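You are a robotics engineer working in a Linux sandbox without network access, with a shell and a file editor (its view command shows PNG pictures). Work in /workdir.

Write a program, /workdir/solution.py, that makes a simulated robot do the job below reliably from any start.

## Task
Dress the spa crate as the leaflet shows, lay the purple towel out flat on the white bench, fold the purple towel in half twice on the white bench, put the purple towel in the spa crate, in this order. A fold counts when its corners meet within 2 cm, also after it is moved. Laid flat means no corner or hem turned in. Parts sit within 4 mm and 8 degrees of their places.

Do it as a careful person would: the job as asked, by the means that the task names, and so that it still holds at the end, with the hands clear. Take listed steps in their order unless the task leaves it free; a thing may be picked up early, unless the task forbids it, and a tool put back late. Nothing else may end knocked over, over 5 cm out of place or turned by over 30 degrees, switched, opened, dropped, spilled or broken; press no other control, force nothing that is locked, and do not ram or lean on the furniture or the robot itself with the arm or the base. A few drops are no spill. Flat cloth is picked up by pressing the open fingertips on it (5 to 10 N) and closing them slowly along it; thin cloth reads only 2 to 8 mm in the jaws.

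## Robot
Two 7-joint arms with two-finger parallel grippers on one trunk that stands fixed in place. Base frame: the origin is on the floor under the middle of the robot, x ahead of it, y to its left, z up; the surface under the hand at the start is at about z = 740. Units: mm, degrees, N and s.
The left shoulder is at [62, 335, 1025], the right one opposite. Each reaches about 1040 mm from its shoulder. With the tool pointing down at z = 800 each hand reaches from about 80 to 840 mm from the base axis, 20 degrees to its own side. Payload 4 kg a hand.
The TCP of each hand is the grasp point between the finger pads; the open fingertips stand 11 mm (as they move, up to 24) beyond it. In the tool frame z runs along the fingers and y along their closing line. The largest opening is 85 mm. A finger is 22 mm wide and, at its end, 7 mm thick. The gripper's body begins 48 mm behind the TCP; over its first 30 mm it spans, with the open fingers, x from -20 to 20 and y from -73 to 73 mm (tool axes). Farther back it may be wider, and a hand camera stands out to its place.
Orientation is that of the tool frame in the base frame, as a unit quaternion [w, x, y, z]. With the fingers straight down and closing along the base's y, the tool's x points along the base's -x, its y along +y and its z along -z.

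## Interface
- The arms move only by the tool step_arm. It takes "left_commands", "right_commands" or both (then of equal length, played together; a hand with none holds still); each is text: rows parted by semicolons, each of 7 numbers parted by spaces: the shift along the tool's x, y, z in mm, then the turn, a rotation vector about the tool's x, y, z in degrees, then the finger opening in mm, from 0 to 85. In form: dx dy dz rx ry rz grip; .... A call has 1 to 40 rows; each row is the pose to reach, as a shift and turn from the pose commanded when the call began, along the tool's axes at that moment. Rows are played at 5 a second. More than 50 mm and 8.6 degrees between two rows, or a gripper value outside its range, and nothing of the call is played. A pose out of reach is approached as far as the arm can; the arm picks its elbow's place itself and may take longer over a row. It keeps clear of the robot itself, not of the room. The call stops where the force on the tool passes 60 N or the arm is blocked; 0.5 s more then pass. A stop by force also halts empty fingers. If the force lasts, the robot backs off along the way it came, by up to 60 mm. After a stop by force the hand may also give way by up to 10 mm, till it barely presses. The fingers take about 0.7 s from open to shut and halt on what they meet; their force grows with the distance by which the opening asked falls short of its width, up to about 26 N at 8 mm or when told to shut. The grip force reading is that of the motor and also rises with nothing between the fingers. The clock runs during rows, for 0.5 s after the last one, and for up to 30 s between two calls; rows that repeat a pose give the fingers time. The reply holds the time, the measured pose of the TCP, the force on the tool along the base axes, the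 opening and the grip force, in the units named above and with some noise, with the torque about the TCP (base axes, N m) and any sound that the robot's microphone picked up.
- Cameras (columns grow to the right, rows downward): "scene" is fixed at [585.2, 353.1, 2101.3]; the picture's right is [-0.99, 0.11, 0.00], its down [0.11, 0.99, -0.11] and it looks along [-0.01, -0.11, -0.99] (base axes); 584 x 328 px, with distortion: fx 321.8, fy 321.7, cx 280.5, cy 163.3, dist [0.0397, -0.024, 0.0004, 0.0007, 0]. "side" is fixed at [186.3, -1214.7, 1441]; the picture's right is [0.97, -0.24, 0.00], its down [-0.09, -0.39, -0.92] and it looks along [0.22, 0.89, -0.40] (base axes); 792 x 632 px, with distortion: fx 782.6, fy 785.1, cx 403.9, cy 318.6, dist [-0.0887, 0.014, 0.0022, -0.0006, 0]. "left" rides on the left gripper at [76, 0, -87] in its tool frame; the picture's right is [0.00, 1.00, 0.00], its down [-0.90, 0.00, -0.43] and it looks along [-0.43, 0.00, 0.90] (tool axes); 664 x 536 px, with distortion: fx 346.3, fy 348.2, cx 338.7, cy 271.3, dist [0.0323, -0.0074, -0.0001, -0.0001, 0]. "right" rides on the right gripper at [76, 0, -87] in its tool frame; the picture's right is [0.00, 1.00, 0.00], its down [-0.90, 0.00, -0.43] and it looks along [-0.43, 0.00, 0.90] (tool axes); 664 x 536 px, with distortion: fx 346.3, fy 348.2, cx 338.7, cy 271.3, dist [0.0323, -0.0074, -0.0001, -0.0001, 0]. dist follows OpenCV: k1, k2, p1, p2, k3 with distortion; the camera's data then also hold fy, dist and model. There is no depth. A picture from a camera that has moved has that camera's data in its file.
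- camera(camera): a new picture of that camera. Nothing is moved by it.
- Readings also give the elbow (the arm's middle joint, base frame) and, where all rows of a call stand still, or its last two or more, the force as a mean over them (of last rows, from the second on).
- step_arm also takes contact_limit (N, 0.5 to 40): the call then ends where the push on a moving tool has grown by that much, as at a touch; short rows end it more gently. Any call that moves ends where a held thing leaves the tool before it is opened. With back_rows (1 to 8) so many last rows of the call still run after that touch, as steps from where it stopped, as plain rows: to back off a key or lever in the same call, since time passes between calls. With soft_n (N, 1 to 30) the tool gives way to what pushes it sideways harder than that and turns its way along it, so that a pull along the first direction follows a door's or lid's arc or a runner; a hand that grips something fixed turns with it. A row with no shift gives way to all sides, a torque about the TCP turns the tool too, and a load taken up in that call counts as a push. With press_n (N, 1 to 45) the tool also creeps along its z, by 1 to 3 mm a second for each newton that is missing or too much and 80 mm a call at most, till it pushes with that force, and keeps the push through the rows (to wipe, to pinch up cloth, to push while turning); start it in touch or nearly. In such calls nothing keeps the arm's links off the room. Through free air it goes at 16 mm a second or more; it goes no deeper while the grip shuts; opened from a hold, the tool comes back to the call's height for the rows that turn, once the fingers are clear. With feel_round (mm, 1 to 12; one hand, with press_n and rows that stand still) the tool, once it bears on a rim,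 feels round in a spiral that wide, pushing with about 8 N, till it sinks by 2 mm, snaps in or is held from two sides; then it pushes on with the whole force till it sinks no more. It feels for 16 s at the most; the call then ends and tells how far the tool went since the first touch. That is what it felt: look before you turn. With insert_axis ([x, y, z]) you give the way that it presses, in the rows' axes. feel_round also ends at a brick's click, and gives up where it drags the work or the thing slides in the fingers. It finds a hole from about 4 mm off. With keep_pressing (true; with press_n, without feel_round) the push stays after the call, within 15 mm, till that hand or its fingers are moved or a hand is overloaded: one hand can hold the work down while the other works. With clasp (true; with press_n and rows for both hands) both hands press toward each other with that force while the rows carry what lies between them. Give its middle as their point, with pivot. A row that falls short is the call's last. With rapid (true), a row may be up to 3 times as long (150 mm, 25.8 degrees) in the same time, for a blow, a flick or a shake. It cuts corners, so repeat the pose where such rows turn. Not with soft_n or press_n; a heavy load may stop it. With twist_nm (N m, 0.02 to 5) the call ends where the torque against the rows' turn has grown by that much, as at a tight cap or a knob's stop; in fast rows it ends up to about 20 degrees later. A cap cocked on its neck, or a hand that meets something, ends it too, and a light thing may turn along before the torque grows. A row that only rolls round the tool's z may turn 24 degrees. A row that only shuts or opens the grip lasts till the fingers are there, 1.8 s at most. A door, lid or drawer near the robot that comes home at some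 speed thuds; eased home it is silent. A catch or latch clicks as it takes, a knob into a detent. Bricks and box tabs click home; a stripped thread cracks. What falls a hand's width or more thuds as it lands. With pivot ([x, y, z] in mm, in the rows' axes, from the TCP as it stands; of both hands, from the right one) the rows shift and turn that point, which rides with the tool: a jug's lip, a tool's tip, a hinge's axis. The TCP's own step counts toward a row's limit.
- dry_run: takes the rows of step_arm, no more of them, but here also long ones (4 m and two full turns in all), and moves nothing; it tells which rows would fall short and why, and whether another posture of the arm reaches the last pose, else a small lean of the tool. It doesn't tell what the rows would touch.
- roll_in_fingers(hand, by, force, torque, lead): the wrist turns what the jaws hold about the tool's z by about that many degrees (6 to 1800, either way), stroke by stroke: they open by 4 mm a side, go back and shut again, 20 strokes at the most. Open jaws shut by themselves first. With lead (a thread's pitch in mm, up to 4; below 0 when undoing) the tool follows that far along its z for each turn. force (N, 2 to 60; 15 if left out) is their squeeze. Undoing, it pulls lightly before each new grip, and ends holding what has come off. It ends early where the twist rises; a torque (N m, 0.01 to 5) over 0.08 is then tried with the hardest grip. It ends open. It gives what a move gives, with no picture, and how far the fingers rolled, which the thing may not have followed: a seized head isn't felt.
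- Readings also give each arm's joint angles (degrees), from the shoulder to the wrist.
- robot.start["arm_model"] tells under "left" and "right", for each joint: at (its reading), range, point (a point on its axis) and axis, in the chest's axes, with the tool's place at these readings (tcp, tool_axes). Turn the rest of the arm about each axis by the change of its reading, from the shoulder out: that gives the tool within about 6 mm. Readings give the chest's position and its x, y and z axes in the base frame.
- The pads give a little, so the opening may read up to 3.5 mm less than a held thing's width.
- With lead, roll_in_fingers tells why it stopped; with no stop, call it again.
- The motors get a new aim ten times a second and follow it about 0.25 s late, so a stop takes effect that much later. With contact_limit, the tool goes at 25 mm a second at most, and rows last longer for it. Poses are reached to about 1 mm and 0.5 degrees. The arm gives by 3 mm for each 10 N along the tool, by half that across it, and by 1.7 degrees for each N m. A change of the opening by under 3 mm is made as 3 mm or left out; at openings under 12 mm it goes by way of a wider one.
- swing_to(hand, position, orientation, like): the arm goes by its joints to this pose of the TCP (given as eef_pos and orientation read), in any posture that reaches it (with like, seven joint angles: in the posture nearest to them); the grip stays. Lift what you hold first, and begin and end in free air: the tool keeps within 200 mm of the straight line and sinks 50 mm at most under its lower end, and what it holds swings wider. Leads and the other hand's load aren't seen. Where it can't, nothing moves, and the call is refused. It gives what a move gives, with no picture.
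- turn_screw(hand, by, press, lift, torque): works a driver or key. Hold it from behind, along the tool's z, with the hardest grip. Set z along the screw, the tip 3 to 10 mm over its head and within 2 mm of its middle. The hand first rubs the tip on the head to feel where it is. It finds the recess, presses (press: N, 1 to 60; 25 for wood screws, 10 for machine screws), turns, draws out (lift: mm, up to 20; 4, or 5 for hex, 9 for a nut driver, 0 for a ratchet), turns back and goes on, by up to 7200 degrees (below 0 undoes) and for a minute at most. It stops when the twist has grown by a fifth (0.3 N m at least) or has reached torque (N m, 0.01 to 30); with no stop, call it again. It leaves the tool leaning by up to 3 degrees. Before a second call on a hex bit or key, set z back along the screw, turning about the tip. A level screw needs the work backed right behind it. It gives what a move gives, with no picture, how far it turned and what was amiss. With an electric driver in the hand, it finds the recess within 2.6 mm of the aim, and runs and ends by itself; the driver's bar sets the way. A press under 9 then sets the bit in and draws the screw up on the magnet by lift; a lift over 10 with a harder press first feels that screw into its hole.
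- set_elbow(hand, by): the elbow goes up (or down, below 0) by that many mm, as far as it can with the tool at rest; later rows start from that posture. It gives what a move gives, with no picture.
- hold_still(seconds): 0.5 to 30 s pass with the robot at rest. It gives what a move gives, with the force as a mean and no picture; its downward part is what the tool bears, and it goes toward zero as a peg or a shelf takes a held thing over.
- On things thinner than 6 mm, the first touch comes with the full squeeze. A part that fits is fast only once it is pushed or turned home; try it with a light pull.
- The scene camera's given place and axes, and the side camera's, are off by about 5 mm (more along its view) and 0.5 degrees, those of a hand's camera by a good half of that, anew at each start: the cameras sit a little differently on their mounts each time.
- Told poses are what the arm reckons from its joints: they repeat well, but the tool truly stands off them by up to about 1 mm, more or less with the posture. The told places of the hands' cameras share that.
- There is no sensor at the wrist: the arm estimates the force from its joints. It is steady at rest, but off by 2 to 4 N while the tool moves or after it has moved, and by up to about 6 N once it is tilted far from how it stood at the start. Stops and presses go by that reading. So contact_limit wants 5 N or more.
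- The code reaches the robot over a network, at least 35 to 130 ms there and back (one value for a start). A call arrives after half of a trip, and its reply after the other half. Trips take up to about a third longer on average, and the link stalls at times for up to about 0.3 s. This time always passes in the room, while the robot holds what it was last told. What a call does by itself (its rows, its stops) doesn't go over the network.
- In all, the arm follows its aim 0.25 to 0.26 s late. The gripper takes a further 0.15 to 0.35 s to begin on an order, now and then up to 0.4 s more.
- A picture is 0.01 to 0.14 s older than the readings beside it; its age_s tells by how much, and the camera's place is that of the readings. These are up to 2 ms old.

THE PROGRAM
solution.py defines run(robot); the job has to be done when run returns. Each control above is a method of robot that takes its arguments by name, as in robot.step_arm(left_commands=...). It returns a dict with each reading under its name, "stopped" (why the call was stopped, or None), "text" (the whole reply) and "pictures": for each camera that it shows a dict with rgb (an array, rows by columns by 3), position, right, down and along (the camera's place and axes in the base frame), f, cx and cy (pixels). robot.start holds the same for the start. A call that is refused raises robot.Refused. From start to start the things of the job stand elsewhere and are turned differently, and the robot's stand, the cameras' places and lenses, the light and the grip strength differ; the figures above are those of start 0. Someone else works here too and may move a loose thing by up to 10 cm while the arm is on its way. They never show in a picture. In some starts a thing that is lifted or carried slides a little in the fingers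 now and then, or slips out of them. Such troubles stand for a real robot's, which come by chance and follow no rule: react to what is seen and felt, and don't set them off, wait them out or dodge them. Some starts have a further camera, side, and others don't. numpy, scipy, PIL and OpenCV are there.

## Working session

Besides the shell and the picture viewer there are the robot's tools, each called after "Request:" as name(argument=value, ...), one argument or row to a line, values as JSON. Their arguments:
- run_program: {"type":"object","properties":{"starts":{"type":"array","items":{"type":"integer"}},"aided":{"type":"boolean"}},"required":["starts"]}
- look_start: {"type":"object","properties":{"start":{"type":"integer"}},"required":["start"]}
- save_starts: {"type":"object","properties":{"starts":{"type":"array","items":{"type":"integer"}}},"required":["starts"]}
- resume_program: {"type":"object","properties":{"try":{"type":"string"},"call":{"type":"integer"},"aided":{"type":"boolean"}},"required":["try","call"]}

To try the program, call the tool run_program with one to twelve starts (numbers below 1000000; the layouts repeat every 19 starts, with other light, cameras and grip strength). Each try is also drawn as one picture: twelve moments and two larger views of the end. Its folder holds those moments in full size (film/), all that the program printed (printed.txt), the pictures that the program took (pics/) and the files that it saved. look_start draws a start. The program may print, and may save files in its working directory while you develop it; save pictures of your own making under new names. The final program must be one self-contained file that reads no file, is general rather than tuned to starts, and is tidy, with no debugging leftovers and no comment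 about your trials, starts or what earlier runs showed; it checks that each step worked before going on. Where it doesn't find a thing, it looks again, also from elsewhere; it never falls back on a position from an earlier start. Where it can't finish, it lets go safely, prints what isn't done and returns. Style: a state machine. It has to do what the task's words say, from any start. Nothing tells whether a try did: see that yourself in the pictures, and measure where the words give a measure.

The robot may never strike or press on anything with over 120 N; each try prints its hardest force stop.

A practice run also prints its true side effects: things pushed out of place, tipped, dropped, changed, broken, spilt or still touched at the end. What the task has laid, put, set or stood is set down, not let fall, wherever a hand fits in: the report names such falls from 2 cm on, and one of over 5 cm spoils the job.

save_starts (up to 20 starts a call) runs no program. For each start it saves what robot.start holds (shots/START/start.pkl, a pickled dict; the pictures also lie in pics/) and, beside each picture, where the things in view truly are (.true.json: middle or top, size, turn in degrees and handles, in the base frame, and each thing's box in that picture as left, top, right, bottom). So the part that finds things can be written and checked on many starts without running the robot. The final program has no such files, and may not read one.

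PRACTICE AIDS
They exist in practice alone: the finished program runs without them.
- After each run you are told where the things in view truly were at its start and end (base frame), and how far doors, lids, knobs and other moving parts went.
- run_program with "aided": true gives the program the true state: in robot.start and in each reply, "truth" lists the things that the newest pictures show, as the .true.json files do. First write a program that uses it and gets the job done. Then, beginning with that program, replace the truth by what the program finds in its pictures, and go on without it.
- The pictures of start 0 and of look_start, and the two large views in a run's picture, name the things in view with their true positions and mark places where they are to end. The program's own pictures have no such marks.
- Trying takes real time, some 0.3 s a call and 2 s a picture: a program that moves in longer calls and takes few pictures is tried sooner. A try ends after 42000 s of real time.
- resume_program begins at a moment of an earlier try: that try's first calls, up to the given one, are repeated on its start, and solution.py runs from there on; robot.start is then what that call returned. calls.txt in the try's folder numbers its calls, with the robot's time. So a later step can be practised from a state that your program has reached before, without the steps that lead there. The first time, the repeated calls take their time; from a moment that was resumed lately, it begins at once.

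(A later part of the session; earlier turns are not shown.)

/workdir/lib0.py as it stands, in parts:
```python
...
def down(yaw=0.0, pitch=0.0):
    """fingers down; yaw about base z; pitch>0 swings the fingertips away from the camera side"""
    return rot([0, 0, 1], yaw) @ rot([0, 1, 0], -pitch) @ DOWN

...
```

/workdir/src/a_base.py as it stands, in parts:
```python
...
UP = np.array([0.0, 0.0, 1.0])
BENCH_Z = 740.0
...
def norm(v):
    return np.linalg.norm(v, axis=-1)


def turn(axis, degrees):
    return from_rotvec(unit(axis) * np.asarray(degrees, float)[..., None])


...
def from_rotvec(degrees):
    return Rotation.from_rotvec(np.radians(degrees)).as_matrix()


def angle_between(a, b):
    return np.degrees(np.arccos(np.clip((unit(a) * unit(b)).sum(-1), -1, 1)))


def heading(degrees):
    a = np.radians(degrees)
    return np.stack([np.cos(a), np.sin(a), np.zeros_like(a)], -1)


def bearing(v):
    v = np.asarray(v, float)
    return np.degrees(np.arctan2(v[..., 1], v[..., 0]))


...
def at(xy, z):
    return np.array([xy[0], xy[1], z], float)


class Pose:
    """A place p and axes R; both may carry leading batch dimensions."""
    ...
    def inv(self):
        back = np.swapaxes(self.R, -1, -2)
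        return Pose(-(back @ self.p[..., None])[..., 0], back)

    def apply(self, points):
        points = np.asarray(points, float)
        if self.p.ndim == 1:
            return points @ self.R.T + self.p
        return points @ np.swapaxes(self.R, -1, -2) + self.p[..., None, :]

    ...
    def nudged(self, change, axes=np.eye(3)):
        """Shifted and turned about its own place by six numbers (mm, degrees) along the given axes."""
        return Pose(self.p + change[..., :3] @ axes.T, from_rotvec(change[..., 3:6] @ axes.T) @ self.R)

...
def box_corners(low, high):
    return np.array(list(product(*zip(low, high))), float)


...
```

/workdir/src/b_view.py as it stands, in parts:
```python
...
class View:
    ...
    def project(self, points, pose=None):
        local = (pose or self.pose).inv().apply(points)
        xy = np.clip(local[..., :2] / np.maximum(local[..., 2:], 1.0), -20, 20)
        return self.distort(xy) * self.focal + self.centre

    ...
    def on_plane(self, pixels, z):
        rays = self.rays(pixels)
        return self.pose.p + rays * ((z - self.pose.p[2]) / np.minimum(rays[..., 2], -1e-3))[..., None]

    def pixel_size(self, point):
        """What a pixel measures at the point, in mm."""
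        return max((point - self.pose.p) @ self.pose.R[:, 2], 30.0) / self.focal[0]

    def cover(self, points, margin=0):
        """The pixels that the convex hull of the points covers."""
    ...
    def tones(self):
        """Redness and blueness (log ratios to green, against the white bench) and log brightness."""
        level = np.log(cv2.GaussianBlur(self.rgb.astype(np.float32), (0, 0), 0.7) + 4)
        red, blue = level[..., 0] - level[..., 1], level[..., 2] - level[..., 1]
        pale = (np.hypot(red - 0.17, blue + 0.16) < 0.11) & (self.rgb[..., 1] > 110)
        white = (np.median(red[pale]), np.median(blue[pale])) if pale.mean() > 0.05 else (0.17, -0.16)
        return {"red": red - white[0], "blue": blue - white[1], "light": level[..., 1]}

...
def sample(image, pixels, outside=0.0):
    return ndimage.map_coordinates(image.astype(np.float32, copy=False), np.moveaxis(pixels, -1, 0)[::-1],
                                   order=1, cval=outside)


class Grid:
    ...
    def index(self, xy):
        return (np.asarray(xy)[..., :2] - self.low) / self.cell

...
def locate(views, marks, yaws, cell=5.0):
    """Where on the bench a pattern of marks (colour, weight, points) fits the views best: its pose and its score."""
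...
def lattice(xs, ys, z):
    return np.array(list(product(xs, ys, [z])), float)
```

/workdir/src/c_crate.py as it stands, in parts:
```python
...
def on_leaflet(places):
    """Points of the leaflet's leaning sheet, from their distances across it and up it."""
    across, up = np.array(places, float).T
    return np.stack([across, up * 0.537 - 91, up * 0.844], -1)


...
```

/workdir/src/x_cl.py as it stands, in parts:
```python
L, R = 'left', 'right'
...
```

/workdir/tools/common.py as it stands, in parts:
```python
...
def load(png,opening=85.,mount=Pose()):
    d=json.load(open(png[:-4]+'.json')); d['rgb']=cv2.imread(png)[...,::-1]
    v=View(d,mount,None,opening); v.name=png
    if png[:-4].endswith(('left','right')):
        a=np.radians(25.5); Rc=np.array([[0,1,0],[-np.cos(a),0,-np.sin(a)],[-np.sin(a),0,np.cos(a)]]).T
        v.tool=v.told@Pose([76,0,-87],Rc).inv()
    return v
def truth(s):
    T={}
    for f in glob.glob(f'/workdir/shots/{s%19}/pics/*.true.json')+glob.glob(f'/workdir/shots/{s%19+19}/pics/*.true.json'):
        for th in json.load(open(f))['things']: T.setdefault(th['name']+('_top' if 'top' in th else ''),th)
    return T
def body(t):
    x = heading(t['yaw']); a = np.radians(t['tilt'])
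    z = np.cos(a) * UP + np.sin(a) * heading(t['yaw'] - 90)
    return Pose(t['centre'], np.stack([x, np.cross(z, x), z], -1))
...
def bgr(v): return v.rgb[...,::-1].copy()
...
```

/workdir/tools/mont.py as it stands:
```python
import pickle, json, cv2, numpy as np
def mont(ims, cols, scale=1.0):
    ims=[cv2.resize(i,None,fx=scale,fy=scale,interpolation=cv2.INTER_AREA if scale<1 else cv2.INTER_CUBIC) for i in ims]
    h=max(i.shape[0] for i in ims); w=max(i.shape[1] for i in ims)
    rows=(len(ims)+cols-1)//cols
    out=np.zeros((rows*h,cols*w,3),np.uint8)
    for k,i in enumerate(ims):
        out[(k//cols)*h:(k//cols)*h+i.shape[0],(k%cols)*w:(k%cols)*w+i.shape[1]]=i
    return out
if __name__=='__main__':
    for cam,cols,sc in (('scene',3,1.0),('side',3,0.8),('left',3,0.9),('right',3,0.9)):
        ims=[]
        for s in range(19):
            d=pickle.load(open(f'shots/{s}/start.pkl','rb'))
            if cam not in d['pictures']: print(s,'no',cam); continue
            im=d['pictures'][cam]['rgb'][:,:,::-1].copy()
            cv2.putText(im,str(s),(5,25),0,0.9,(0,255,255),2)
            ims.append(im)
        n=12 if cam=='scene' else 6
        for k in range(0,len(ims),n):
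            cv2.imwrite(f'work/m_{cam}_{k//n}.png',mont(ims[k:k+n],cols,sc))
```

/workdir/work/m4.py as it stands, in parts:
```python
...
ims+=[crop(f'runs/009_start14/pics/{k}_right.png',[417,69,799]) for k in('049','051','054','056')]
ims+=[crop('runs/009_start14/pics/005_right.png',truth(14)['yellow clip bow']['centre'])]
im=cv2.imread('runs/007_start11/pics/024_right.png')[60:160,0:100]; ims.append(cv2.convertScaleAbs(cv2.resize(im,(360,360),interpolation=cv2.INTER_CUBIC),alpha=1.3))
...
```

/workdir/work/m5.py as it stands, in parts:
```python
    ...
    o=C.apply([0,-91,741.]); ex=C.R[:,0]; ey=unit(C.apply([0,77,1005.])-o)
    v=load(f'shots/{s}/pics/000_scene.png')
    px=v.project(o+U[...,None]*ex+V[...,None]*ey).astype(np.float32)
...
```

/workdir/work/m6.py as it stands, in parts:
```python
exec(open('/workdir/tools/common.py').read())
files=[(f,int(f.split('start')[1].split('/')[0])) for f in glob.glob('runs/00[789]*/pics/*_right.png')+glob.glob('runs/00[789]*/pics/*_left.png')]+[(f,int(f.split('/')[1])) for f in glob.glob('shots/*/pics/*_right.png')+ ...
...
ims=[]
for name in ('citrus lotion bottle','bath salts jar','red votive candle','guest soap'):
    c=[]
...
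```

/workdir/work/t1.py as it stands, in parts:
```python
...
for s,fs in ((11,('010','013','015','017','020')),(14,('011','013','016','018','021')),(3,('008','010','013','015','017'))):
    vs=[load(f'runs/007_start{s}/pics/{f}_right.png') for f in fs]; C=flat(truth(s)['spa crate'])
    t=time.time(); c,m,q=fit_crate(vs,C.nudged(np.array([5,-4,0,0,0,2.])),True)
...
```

View /workdir/work/a.png

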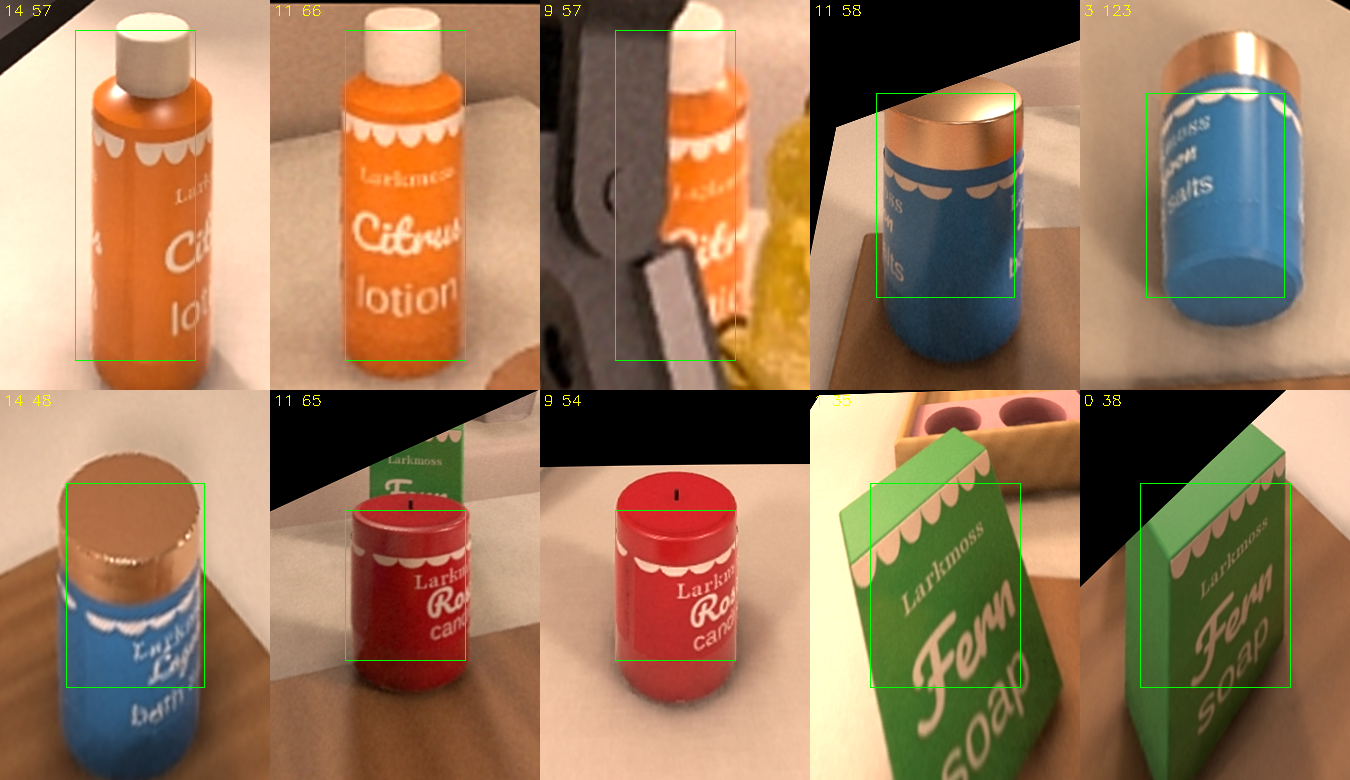

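```bash
cd /workdir; cat > src/d_parts.py <<'E'


# ---------------------------------------------------------------- the parts
# Each has its frame in its middle, with z toward its top.

WAYS = heading(np.arange(0.0, 360, 12))[:, :2]


def ring(radius, z):
    return radius * heading(np.arange(0.0, 360, 12)) + z * UP


class Part:
    """A part's size, the hull of what has its colour, the height of its white band and where the fingers take it."""

    def __init__(self, name, colour, size, hull, band, holds, round_=True, lid=None):
        self.name, self.colour, self.half = name, colour, np.array(size) / 2
        self.hull, self.band, self.holds, self.round, self.lid = np.array(hull, float), band, holds, round_, lid

    def rests(self):
        """The ways it can rest: its axes and the height of its middle."""
        lying = turn(UP, np.arange(0.0, 360, 30)) @ turn((1, 0, 0), 80 if self.name == "bow" else 90)
        if self.name == "bow":
            return [(axes, 13.0) for axes in lying] + [(axes @ turn(UP, 180), 13.0) for axes in lying[::2]]
        if self.round:
            return [(np.eye(3), self.half[2])] + [(axes, self.half[1]) for axes in lying[:6]]
        return ([(axes, self.half[2]) for axes in turn(UP, np.arange(0.0, 180, 30))]
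                + [(axes, self.half[1]) for axes in lying[:6]]
                + [(axes @ turn(UP, 90), self.half[0]) for axes in lying[:6]])

    def coloured(self, pose, eye):
        """The hull's points; a lid hides the far side of the upper rim."""
        if self.lid is None:
            return self.hull
        facing = (self.hull * (pose.inv().apply(eye) - self.hull))[:, :2].sum(-1) > 0
        return self.hull[facing | (self.hull[:, 2] < self.lid)]

    def flipped(self, pose):
        """The pose that shows the same patch of colour upside down."""
        return pose @ Pose((self.hull[:, 2].max() + self.hull[:, 2].min()) * UP, turn((0, 1, 0), 180))

    def seat(self):
        """Its place in the crate's frame."""
        if self.name == "bow":
            return Pose((100.0, WALL / 2 - CRATE_HALF[1], 59.0))
        return Pose((POCKET_X, POCKETS[self.name][0], FLOOR + self.half[2]))


BOW_HULL = [(9, 5, -35), (-9, 5, -35), (9, -5, -35), (-9, -5, -35), (35, 8, -22), (-35, 8, -22), (35, -8, -22), (-35, -8, -22),
            (39, 10, 0), (-39, 10, 0), (39, -10, 0), (-39, -10, 0), (32, 12, 20), (-32, 12, 20), (32, -12, 20), (-32, -12, 20),
            (16, 12, 32), (-16, 12, 32), (16, -12, 32), (-16, -12, 32), (0, 15, 30), (0, -8, 35), (0, 8, 35), (-22, -17, 20)]
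JAR = Part("jar", "blue", (46, 46, 68), [*ring(23, -33.5), *ring(23, 18.5)], 11.5, (22, 12, 2), lid=18)
BOTTLE = Part("bottle", "orange", (40, 40, 110), [*ring(20, -54.5), *ring(20, 30), *ring(13, 36)], 22, (22, 14, 0), lid=35)
CANDLE = Part("candle", "red", (40, 40, 50), [*ring(20, -24.5), *ring(20, 24.5)], 11.5, (26, 20, 12, 4))
SOAP = Part("soap", "green", (50, 26, 68), box_corners((-25, -13, -34), (25, 13, 34)), 30.5, (24, 14, 4), round_=False)
BOW = Part("bow", "yellow", (79, 35, 70), BOW_HULL, None, (0,), round_=False)
PARTS = (JAR, BOTTLE, CANDLE, SOAP, BOW)


class Patch:
    """A part's patch of colour in one view: how far it reaches each way, and which ways it may be cut short."""

    def __init__(self, view, part, mask):
        self.view, self.mask = view, mask
        self.pixels = np.argwhere(mask)[:, ::-1].astype(float)
        reach = self.pixels @ WAYS.T
        self.reach = reach.max(0) + 0.3
        others = np.any([view.hidden] + [view.mask(other.colour) for other in PARTS if other is not part], axis=0)
        rim = ndimage.binary_dilation(ndimage.binary_opening(others, iterations=2) | view.hidden, iterations=3)[mask]
        self.cut = (reach > self.reach - 1.0)[rim].any(0)
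        self.place = view.on_plane(self.pixels.mean(0), BENCH_Z + 25)
        self.area = len(self.pixels) * view.pixel_size(self.place) ** 2

    @staticmethod
    def find(view, part, allowed):
        """The largest patch of the part's colour among the allowed pixels, or None."""
        mask = view.mask(part.colour) & allowed & ~view.hidden
        mask = cv2.morphologyEx(mask.astype(np.uint8), cv2.MORPH_OPEN, np.ones((2, 2), np.uint8), anchor=(0, 0))
        mask = np.roll(mask, (1, 1), (0, 1)) > 0
        if not mask.any():
            return None
        place = view.on_plane(np.median(np.argwhere(mask), 0)[::-1], BENCH_Z + 25)
        labels, _ = ndimage.label(ndimage.binary_dilation(mask, iterations=int(2 + 3 / view.pixel_size(place))))
        patch = Patch(view, part, mask & (labels == np.bincount(labels[mask]).argmax()))
        return patch if patch.area > 120 else None

    def misfit(self, points):
        """By how many mm the points reach beyond the patch, each way."""
        over = (self.view.project(points) @ WAYS.T).max(-2) - self.reach
        size = self.view.pixel_size(points.reshape(-1, 3).mean(0))
        return np.where(over > 0, over * np.where(self.cut, 0.02, 0.8), over) * size / np.hypot(0.4, 0.7 * size)


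def fit_part(part, patches, pose, sigmas, axes=np.eye(3), shape=lambda points: points):
    """Fits the part's outline to the patches, from a pose that is right within the sigmas: pose and cost."""
    change = np.zeros(6)
    for scales in ((20, 10, 5, 3), (3, 2, 1, 1, 1))[:1 + (part.lid is not None)]:
        near = pose.nudged(change, axes)
        hulls = [shape(part.coloured(near, patch.view.pose.p)) for patch in patches]
        change, cost = fit(lambda x: np.hstack([patch.misfit(pose.nudged(x, axes).apply(hull))
                                                for patch, hull in zip(patches, hulls)]), sigmas, (20, 10, 5, 3, 2, 1, 1, 1))
    return pose.nudged(change, axes), cost / (len(patches) * len(WAYS))


def band_share(part, pose, patches):
    """How much of the place of the white band is indeed not of the part's colour."""
    shares = []
    for view in (patch.view for patch in patches):
        eye = pose.inv().apply(view.pose.p)
        if part.round:
            points = part.half[0] * heading(bearing(eye) + np.linspace(-50, 50, 25))
        elif abs(eye[1]) > 0.4 * norm(eye):
            points = lattice(np.linspace(-21, 21, 25), [np.sign(eye[1]) * part.half[1]], 0)
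        else:
            continue
        pixels = view.project(pose.apply(points + (part.band + np.arange(-2.0, 2.1))[:, None, None] * UP))
        depth = np.hypot(view.tones["red"], view.tones["blue"])
        pale = 1 - sample(depth, pixels, 9) / np.median(depth[view.mask(part.colour)])
        shown = sample(view.hidden, pixels, 1) < 0.1
        shares.append((np.clip(pale, 0, 1) * shown).mean(-1).max() / view.pixel_size(pose.p))
    return sum(shares)


def pose_part(part, patches):
    """The resting pose that explains the patches best, and its cost."""
    place = max(patches, key=lambda patch: patch.area).place
    fits = [fit_part(part, patches, Pose(at(place, BENCH_Z + 4 + height), axes), (200, 200, 5, 5, 5, 30))
            for axes, height in part.rests()]
    pose, cost = min(fits, key=lambda found: found[1])
    if part.band and abs(pose.R[2, 2]) < 0.7:
        pose = max(pose, part.flipped(pose), key=lambda option: band_share(part, option, patches))
        pose, cost = fit_part(part, patches, pose, (20, 20, 3, 5, 5, 10))
    return pose, cost
E
cat > work/m7.py <<'E'
exec(open('/workdir/tools/common.py').read())
from scipy.optimize import least_squares
MOUNT={11:Pose([-0.79,1.74,4.43],from_rotvec([0.18,0.12,0.17])),14:Pose([-5.6,1.15,-2.49],from_rotvec([-0.27,0.28,-0.28])),3:Pose([0.12,3.25,3.1],from_rotvec([-0.24,0.17,0.03]))}
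SEAT={14:[Pose([417,69,799.],turn(UP,-112))],11:[Pose([495,232,801.],turn(UP,-180))],3:[]}
data=[]
for s in (11,14,3):
    for f in sorted(glob.glob(f'runs/00[789]_start{s}/pics/*_right.png')):
        if '009_start3' in f: continue
        v=load(f,mount=MOUNT[s])
        for P in [body(truth(s)['yellow clip bow'])]+(SEAT[s] if '009' in f else []):
            c=v.project(P.p)
            if not((c>20).all() and (c<v.size-20).all()) or v.pixel_size(P.p)>1.4: continue
            p=Patch.find(v,BOW,v.cover(P.apply(BOW.hull*1.25)))
            if p is None: continue
            e=p.misfit(P.apply(BOW.hull))*np.hypot(0.4,0.7*v.pixel_size(P.p))
            ok=np.abs(e).mean()<2.2 and p.cut.mean()<0.6 and np.abs(e).max()<8
            if ok: data.append((p,P,f)); print(f,P.inv().apply(v.pose.p).round(),round(np.abs(e).mean(),1),p.cut.sum())
H0=BOW.hull.copy(); n=H0.size
def res(x):
    H=H0+x[:n].reshape(-1,3); out=[x[:n]/4]
    for i,(p,P,f) in enumerate(data):
        y=x[n+6*i:n+6*i+6]; out+=[y/0.6,p.misfit(P.nudged(y).apply(H))]
    out.append((np.hstack([H.max(0),-H.min(0)])-np.tile(BOW.half,2))/0.5)
    return np.hstack(out)
r=least_squares(res,np.zeros(n+6*len(data)),loss='soft_l1',max_nfev=25)
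H=H0+r.x[:n].reshape(-1,3); print([tuple(h) for h in H.round().astype(int).tolist()]); print(np.abs(r.fun).mean())
ims=[]
for i,(p,P,f) in enumerate(data):
    v=p.view; Q=P.nudged(r.x[n+6*i:n+6*i+6]); c=v.project(P.p); k=2.4*v.pixel_size(P.p)
    M=np.array([[k,0,120-c[0]*k],[0,k,120-c[1]*k]]); im=bgr(v); im[p.mask]=im[p.mask]*0.7+(76,0,0)
    im=cv2.warpAffine(im,M,(240,240))
    for q in v.project(Q.apply(H))@M[:,:2].T+M[:,2]: cv2.circle(im,(int(q[0]),int(q[1])),2,(0,0,255),-1)
    ims.append(im)
cv2.imwrite('work/a.png',mont(ims[:24],6,1.0))
E
python3 work/m7.py
```

```text
runs/007_start11/pics/000_right.png [123. 316. 110.] 1.1 0
runs/007_start11/pics/006_right.png [ 71. 499.   6.] 1.0 0
runs/007_start11/pics/008_right.png [-84. 457. 151.] 1.3 0
runs/007_start11/pics/010_right.png [-11. 325. 303.] 1.3 0
runs/007_start11/pics/037_right.png [-25. 185. -11.] 1.0 0
runs/007_start11/pics/039_right.png [-49. 178.  32.] 1.1 0
runs/007_start11/pics/042_right.png [-26. 169.  73.] 1.0 0
runs/007_start11/pics/044_right.png [-68. 163. -57.] 1.2 0
runs/007_start11/pics/048_right.png [  0.  72. 103.] 1.5 4
runs/008_start11/pics/000_right.png [123. 316. 110.] 1.1 0
runs/008_start11/pics/005_right.png [ 72. 499.   7.] 1.0 0
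runs/008_start11/pics/008_right.png [ -1. 170. -67.] 1.7 0
runs/008_start11/pics/016_right.png [ -0. 229. -56.] 1.8 0
runs/009_start11/pics/000_right.png [123. 316. 110.] 1.1 0
runs/009_start11/pics/005_right.png [ 72. 500.   6.] 1.0 0
runs/009_start11/pics/007_right.png [ -1. 178.  62.] 1.3 0
runs/009_start11/pics/010_right.png [ -2. 112.  50.] 1.3 1
runs/007_start14/pics/000_right.png [ 70. 370. -46.] 1.6 7
runs/008_start14/pics/000_right.png [ 70. 370. -46.] 1.6 7
runs/008_start14/pics/008_right.png [ -4. 177. -70.] 1.7 0
runs/008_start14/pics/016_right.png [ -6. 236. -58.] 1.6 0
runs/009_start14/pics/000_right.png [ 70. 370. -46.] 1.6 7
runs/009_start14/pics/007_right.png [ -5. 180.  73.] 1.2 0
runs/009_start14/pics/010_right.png [ -4. 112.  59.] 1.1 0
runs/009_start14/pics/046_right.png [ -2. 113.  53.] 1.3 2
runs/009_start14/pics/049_right.png [ -2. 112. 124.] 1.6 0
runs/009_start14/pics/051_right.png [  5.  34. 200.] 1.2 0
runs/009_start14/pics/054_right.png [-27.  21. 200.] 1.5 0
runs/009_start14/pics/056_right.png [-31. -12. 200.] 1.7 0
runs/009_start14/pics/071_right.png [ -6.  77. 197.] 1.5 0
runs/007_start3/pics/000_right.png [-29. 312.  74.] 1.1 0
runs/007_start3/pics/008_right.png [-220.  478.   29.] 2.1 0
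runs/007_start3/pics/010_right.png [-266.  355.  150.] 2.0 4
runs/007_start3/pics/013_right.png [-202.  196.   57.] 2.1 0
[(7, 8, -36), (-8, 8, -35), (7, -6, -35), (-8, -5, -35), (36, 8, -20), (-36, 11, -18), (37, -7, -15), (-35, -3, -20), (38, 6, -4), (-38, 8, 3), (39, -7, -1), (-39, -6, -7), (37, 0, 15), (-35, 3, 19), (31, -11, 22), (-32, -6, 23), (19, 16, 25), (-17, 9, 30), (23, -10, 28), (-20, -10, 29), (-1, 18, 30), (-1, -5, 33), (-1, 4, 35), (-23, -17, 20)]
0.7370826989045407
```

View /workdir/work/a.png

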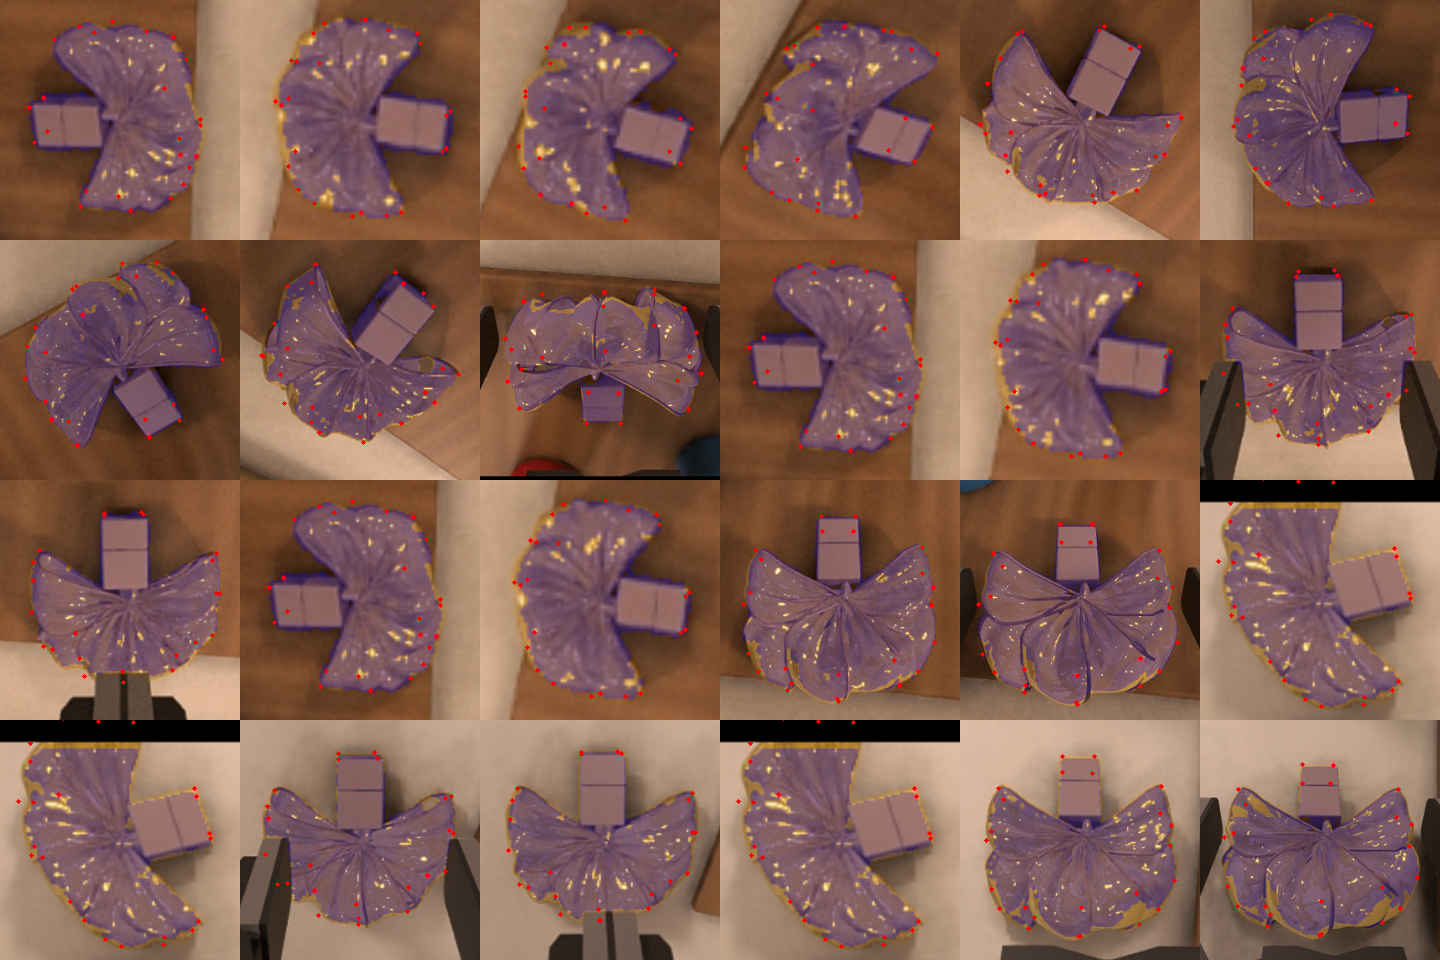

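```bash
cd /workdir; sed -i "s/if '009_start3' in f: continue/if '009_start3' in f or 'runs\/008' in f or ('runs\/009' in f and '000_' in f): continue/; s/if ok: data.append((p,P,f)); print.*/if ok: data.append((p,P,f))/" work/m7.py; python3 work/m7.py | tee work/hull.txt
python3 - <<'E'
h=open('/workdir/work/hull.txt').read().split('\n')[0]
import textwrap,re
s=open('/workdir/src/d_parts.py').read()
old=s[s.index('BOW_HULL = '):s.index('JAR = ')]
items=re.findall(r'\([^)]*\)',h); lines=[', '.join(items[i:i+6]) for i in range(0,len(items),6)]
s=s.replace(old,'BOW_HULL = ['+',\n            '.join(lines)+']\n')
s=s.replace('''    for scales in ((20, 10, 5, 3), (3, 2, 1, 1, 1))[:1 + (part.lid is not None)]:''','''    for _ in range(1 if part.lid is None else 2):''')
open('/workdir/src/d_parts.py','w').write(s)
E
cat > work/t3.py <<'E'
exec(open('/workdir/tools/common.py').read())
NAMES={'jar':'bath salts jar','bottle':'citrus lotion bottle','candle':'red votive candle','soap':'guest soap','bow':'yellow clip bow'}
MOUNT={11:Pose([-0.79,1.74,4.43],from_rotvec([0.18,0.12,0.17])),14:Pose([-5.6,1.15,-2.49],from_rotvec([-0.27,0.28,-0.28])),3:Pose([0.12,3.25,3.1],from_rotvec([-0.24,0.17,0.03]))}
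def rep(s,vs):
    T=truth(s); L,_=locate([load(f'shots/{s}/pics/000_scene.png')],LEAFLET_MARKS,np.arange(-130,-49,3.))
    for part in PARTS:
        t=time.time()
        ps=[Patch.find(v,part,~v.cover(L.apply(on_leaflet([(-215,15),(215,15),(215,300),(-215,300)])))) for v in vs]; ps=[p for p in ps if p]
        if not ps or NAMES[part.name] not in T: continue
        P,c=pose_part(part,ps); B=body(T[NAMES[part.name]])
        print(s,part.name,len(ps),[int(p.area) for p in ps],'dp',(P.p-B.p).round(1),'dz %.0f'%angle_between(P.R[:,2],B.R[:,2]),'dx %.0f'%angle_between(P.R[:,0],B.R[:,0]) if not part.round else '','tilt',T[NAMES[part.name]]['tilt'],'cost %.2f'%c,'%.1fs'%(time.time()-t))
for s in (11,14,3):
    rep(s,[load(f'runs/007_start{s}/pics/{f}_right.png',mount=MOUNT[s]) for f in ('006','008')])
rep(5,[load(f) for f in sorted(glob.glob('runs/007_start5/pics/00[1-9]_right.png'))[:2]])
E
python3 work/t3.py
```

```text
[(7, 8, -35), (-8, 8, -35), (6, -5, -35), (-9, -4, -35), (35, 9, -20), (-34, 12, -18), (38, -7, -15), (-37, -1, -19), (38, 6, 2), (-39, 6, -3), (38, -3, 11), (-38, -7, 0), (35, 3, 17), (-35, 10, 17), (30, -12, 23), (-31, -6, 23), (17, 17, 26), (-20, 4, 31), (20, -8, 29), (-20, -11, 29), (-2, 17, 31), (-3, -6, 33), (-1, 6, 35), (-22, -17, 20)]
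0.6943183522908112
11 jar 1 [309] dp [ 1.2 -1.9 -5.7] dz 3  tilt 0 cost 3.58 0.2s
11 bottle 2 [744, 708] dp [ 1.8  1.1 -0.1] dz 4  tilt 0 cost 1.97 0.2s
11 candle 2 [1345, 1538] dp [ 1.7 -1.9 -2.9] dz 5  tilt 0 cost 1.01 0.1s
11 soap 2 [1690, 1375] dp [-0.2 -2.7 -2.1] dz 6 dx 2 tilt 0 cost 0.41 0.2s
11 bow 2 [3826, 3504] dp [ 0.6 -1.1 -0.5] dz 3 dx 2 tilt 80 cost 0.38 0.2s
14 jar 1 [174] dp [-14.    2.5  -5.9] dz 2  tilt 0 cost 4.09 0.1s
14 bottle 1 [407] dp [-44.7   3.3 -30.5] dz 94  tilt 0 cost 0.87 0.1s
14 candle 2 [150, 1313] dp [ 3.4 -0.1  0.8] dz 14  tilt 0 cost 1.89 0.1s
14 soap 2 [1839, 1923] dp [-3.2 -0.2 -3.5] dz 5 dx 1 tilt 0 cost 0.95 0.2s
14 bow 2 [2816, 3297] dp [-0.8  2.3  5.2] dz 159 dx 172 tilt 80 cost 0.92 0.2s
3 jar 2 [2454, 3043] dp [-1.  -1.4  0.5] dz 3  tilt 90 cost 0.58 0.3s
3 bottle 2 [689, 453] dp [ 7.  -1.  -9.7] dz 15  tilt 0 cost 3.17 0.2s
3 candle 2 [1365, 1338] dp [ 3.  -4.6 -0.7] dz 19  tilt 0 cost 1.99 0.1s
3 soap 2 [2514, 1306] dp [-3.8  1.4 -0.5] dz 6 dx 175 tilt 0 cost 0.82 0.2s
3 bow 2 [3380, 3551] dp [-1.4 -1.1 -0.2] dz 2 dx 3 tilt 80 cost 0.39 0.2s
5 jar 1 [736] dp [ 0.7 -0.1  0.9] dz 8  tilt 0 cost 3.12 0.2s
5 bottle 1 [453] dp [1.6 3.2 2.3] dz 9  tilt 0 cost 2.80 0.2s
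5 candle 2 [1336, 1245] dp [4.  0.2 0.8] dz 5  tilt 0 cost 1.20 0.2s
5 soap 2 [3799, 3328] dp [ 4.4 -0.5 -6.9] dz 4 dx 10 tilt 90 cost 1.16 0.3s
5 bow 2 [2717, 2968] dp [1.2 3.  0.1] dz 7 dx 16 tilt 80 cost 0.91 0.3s
```

```bash
cd /workdir; cat > work/t4.py <<'E'
exec(open('/workdir/tools/common.py').read())
NAMES={'jar':'bath salts jar','bottle':'citrus lotion bottle','candle':'red votive candle','soap':'guest soap','bow':'yellow clip bow'}
ims=[]
for s,f in ((11,'006'),(14,'006'),(14,'008'),(3,'006'),(3,'008'),(5,'006')):
    try: v=load(f'runs/007_start{s}/pics/{f}_right.png')
    except: continue
    for part in PARTS[:3]:
        B=body(truth(s)[NAMES[part.name]]); c=v.project(B.p); k=4
        M=np.array([[k,0,120-c[0]*k],[0,k,120-c[1]*k]]); im=cv2.warpAffine(bgr(v),M,(240,240),flags=cv2.INTER_NEAREST)
        m=cv2.warpAffine((v.mask(part.colour)&~v.hidden).astype(np.uint8),M,(240,240),flags=cv2.INTER_NEAREST)
        cv2.drawContours(im,cv2.findContours(m,cv2.RETR_LIST,cv2.CHAIN_APPROX_NONE)[0],-1,(0,255,0),1)
        h=cv2.warpAffine((v.hidden).astype(np.uint8),M,(240,240),flags=cv2.INTER_NEAREST)
        cv2.drawContours(im,cv2.findContours(h,cv2.RETR_LIST,cv2.CHAIN_APPROX_NONE)[0],-1,(255,0,0),1)
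        ims.append(im)
        if part is BOTTLE:
            cov=v.cover(B.apply(part.hull)); sel=cov&(v.tones['red']>0.25)
            if sel.any(): print(s,f,np.percentile(v.tones['red'][sel],[5,25,50,75,95]),np.percentile(v.tones['blue'][sel],[5,25,50,75,95]))
cv2.imwrite('work/a.png',mont(ims,6,1.0))
E
python3 work/t4.py
```

```text
11 006 [0.27 0.35 0.43 0.49 0.53] [-1.11 -0.75 -0.55 -0.37 -0.25]
14 006 [0.26 0.31 0.38 0.5  0.56] [-1.3  -0.88 -0.46 -0.26 -0.19]
14 008 [0.28 0.35 0.44 0.5  0.55] [-1.06 -0.62 -0.47 -0.33 -0.22]
3 006 [0.27 0.35 0.41 0.48 0.54] [-1.29 -0.77 -0.47 -0.35 -0.24]
3 008 [0.27 0.31 0.37 0.5  0.55] [-1.28 -0.8  -0.38 -0.28 -0.22]
5 006 [0.26 0.32 0.4  0.46 0.5 ] [-0.7  -0.6  -0.46 -0.32 -0.23]
```

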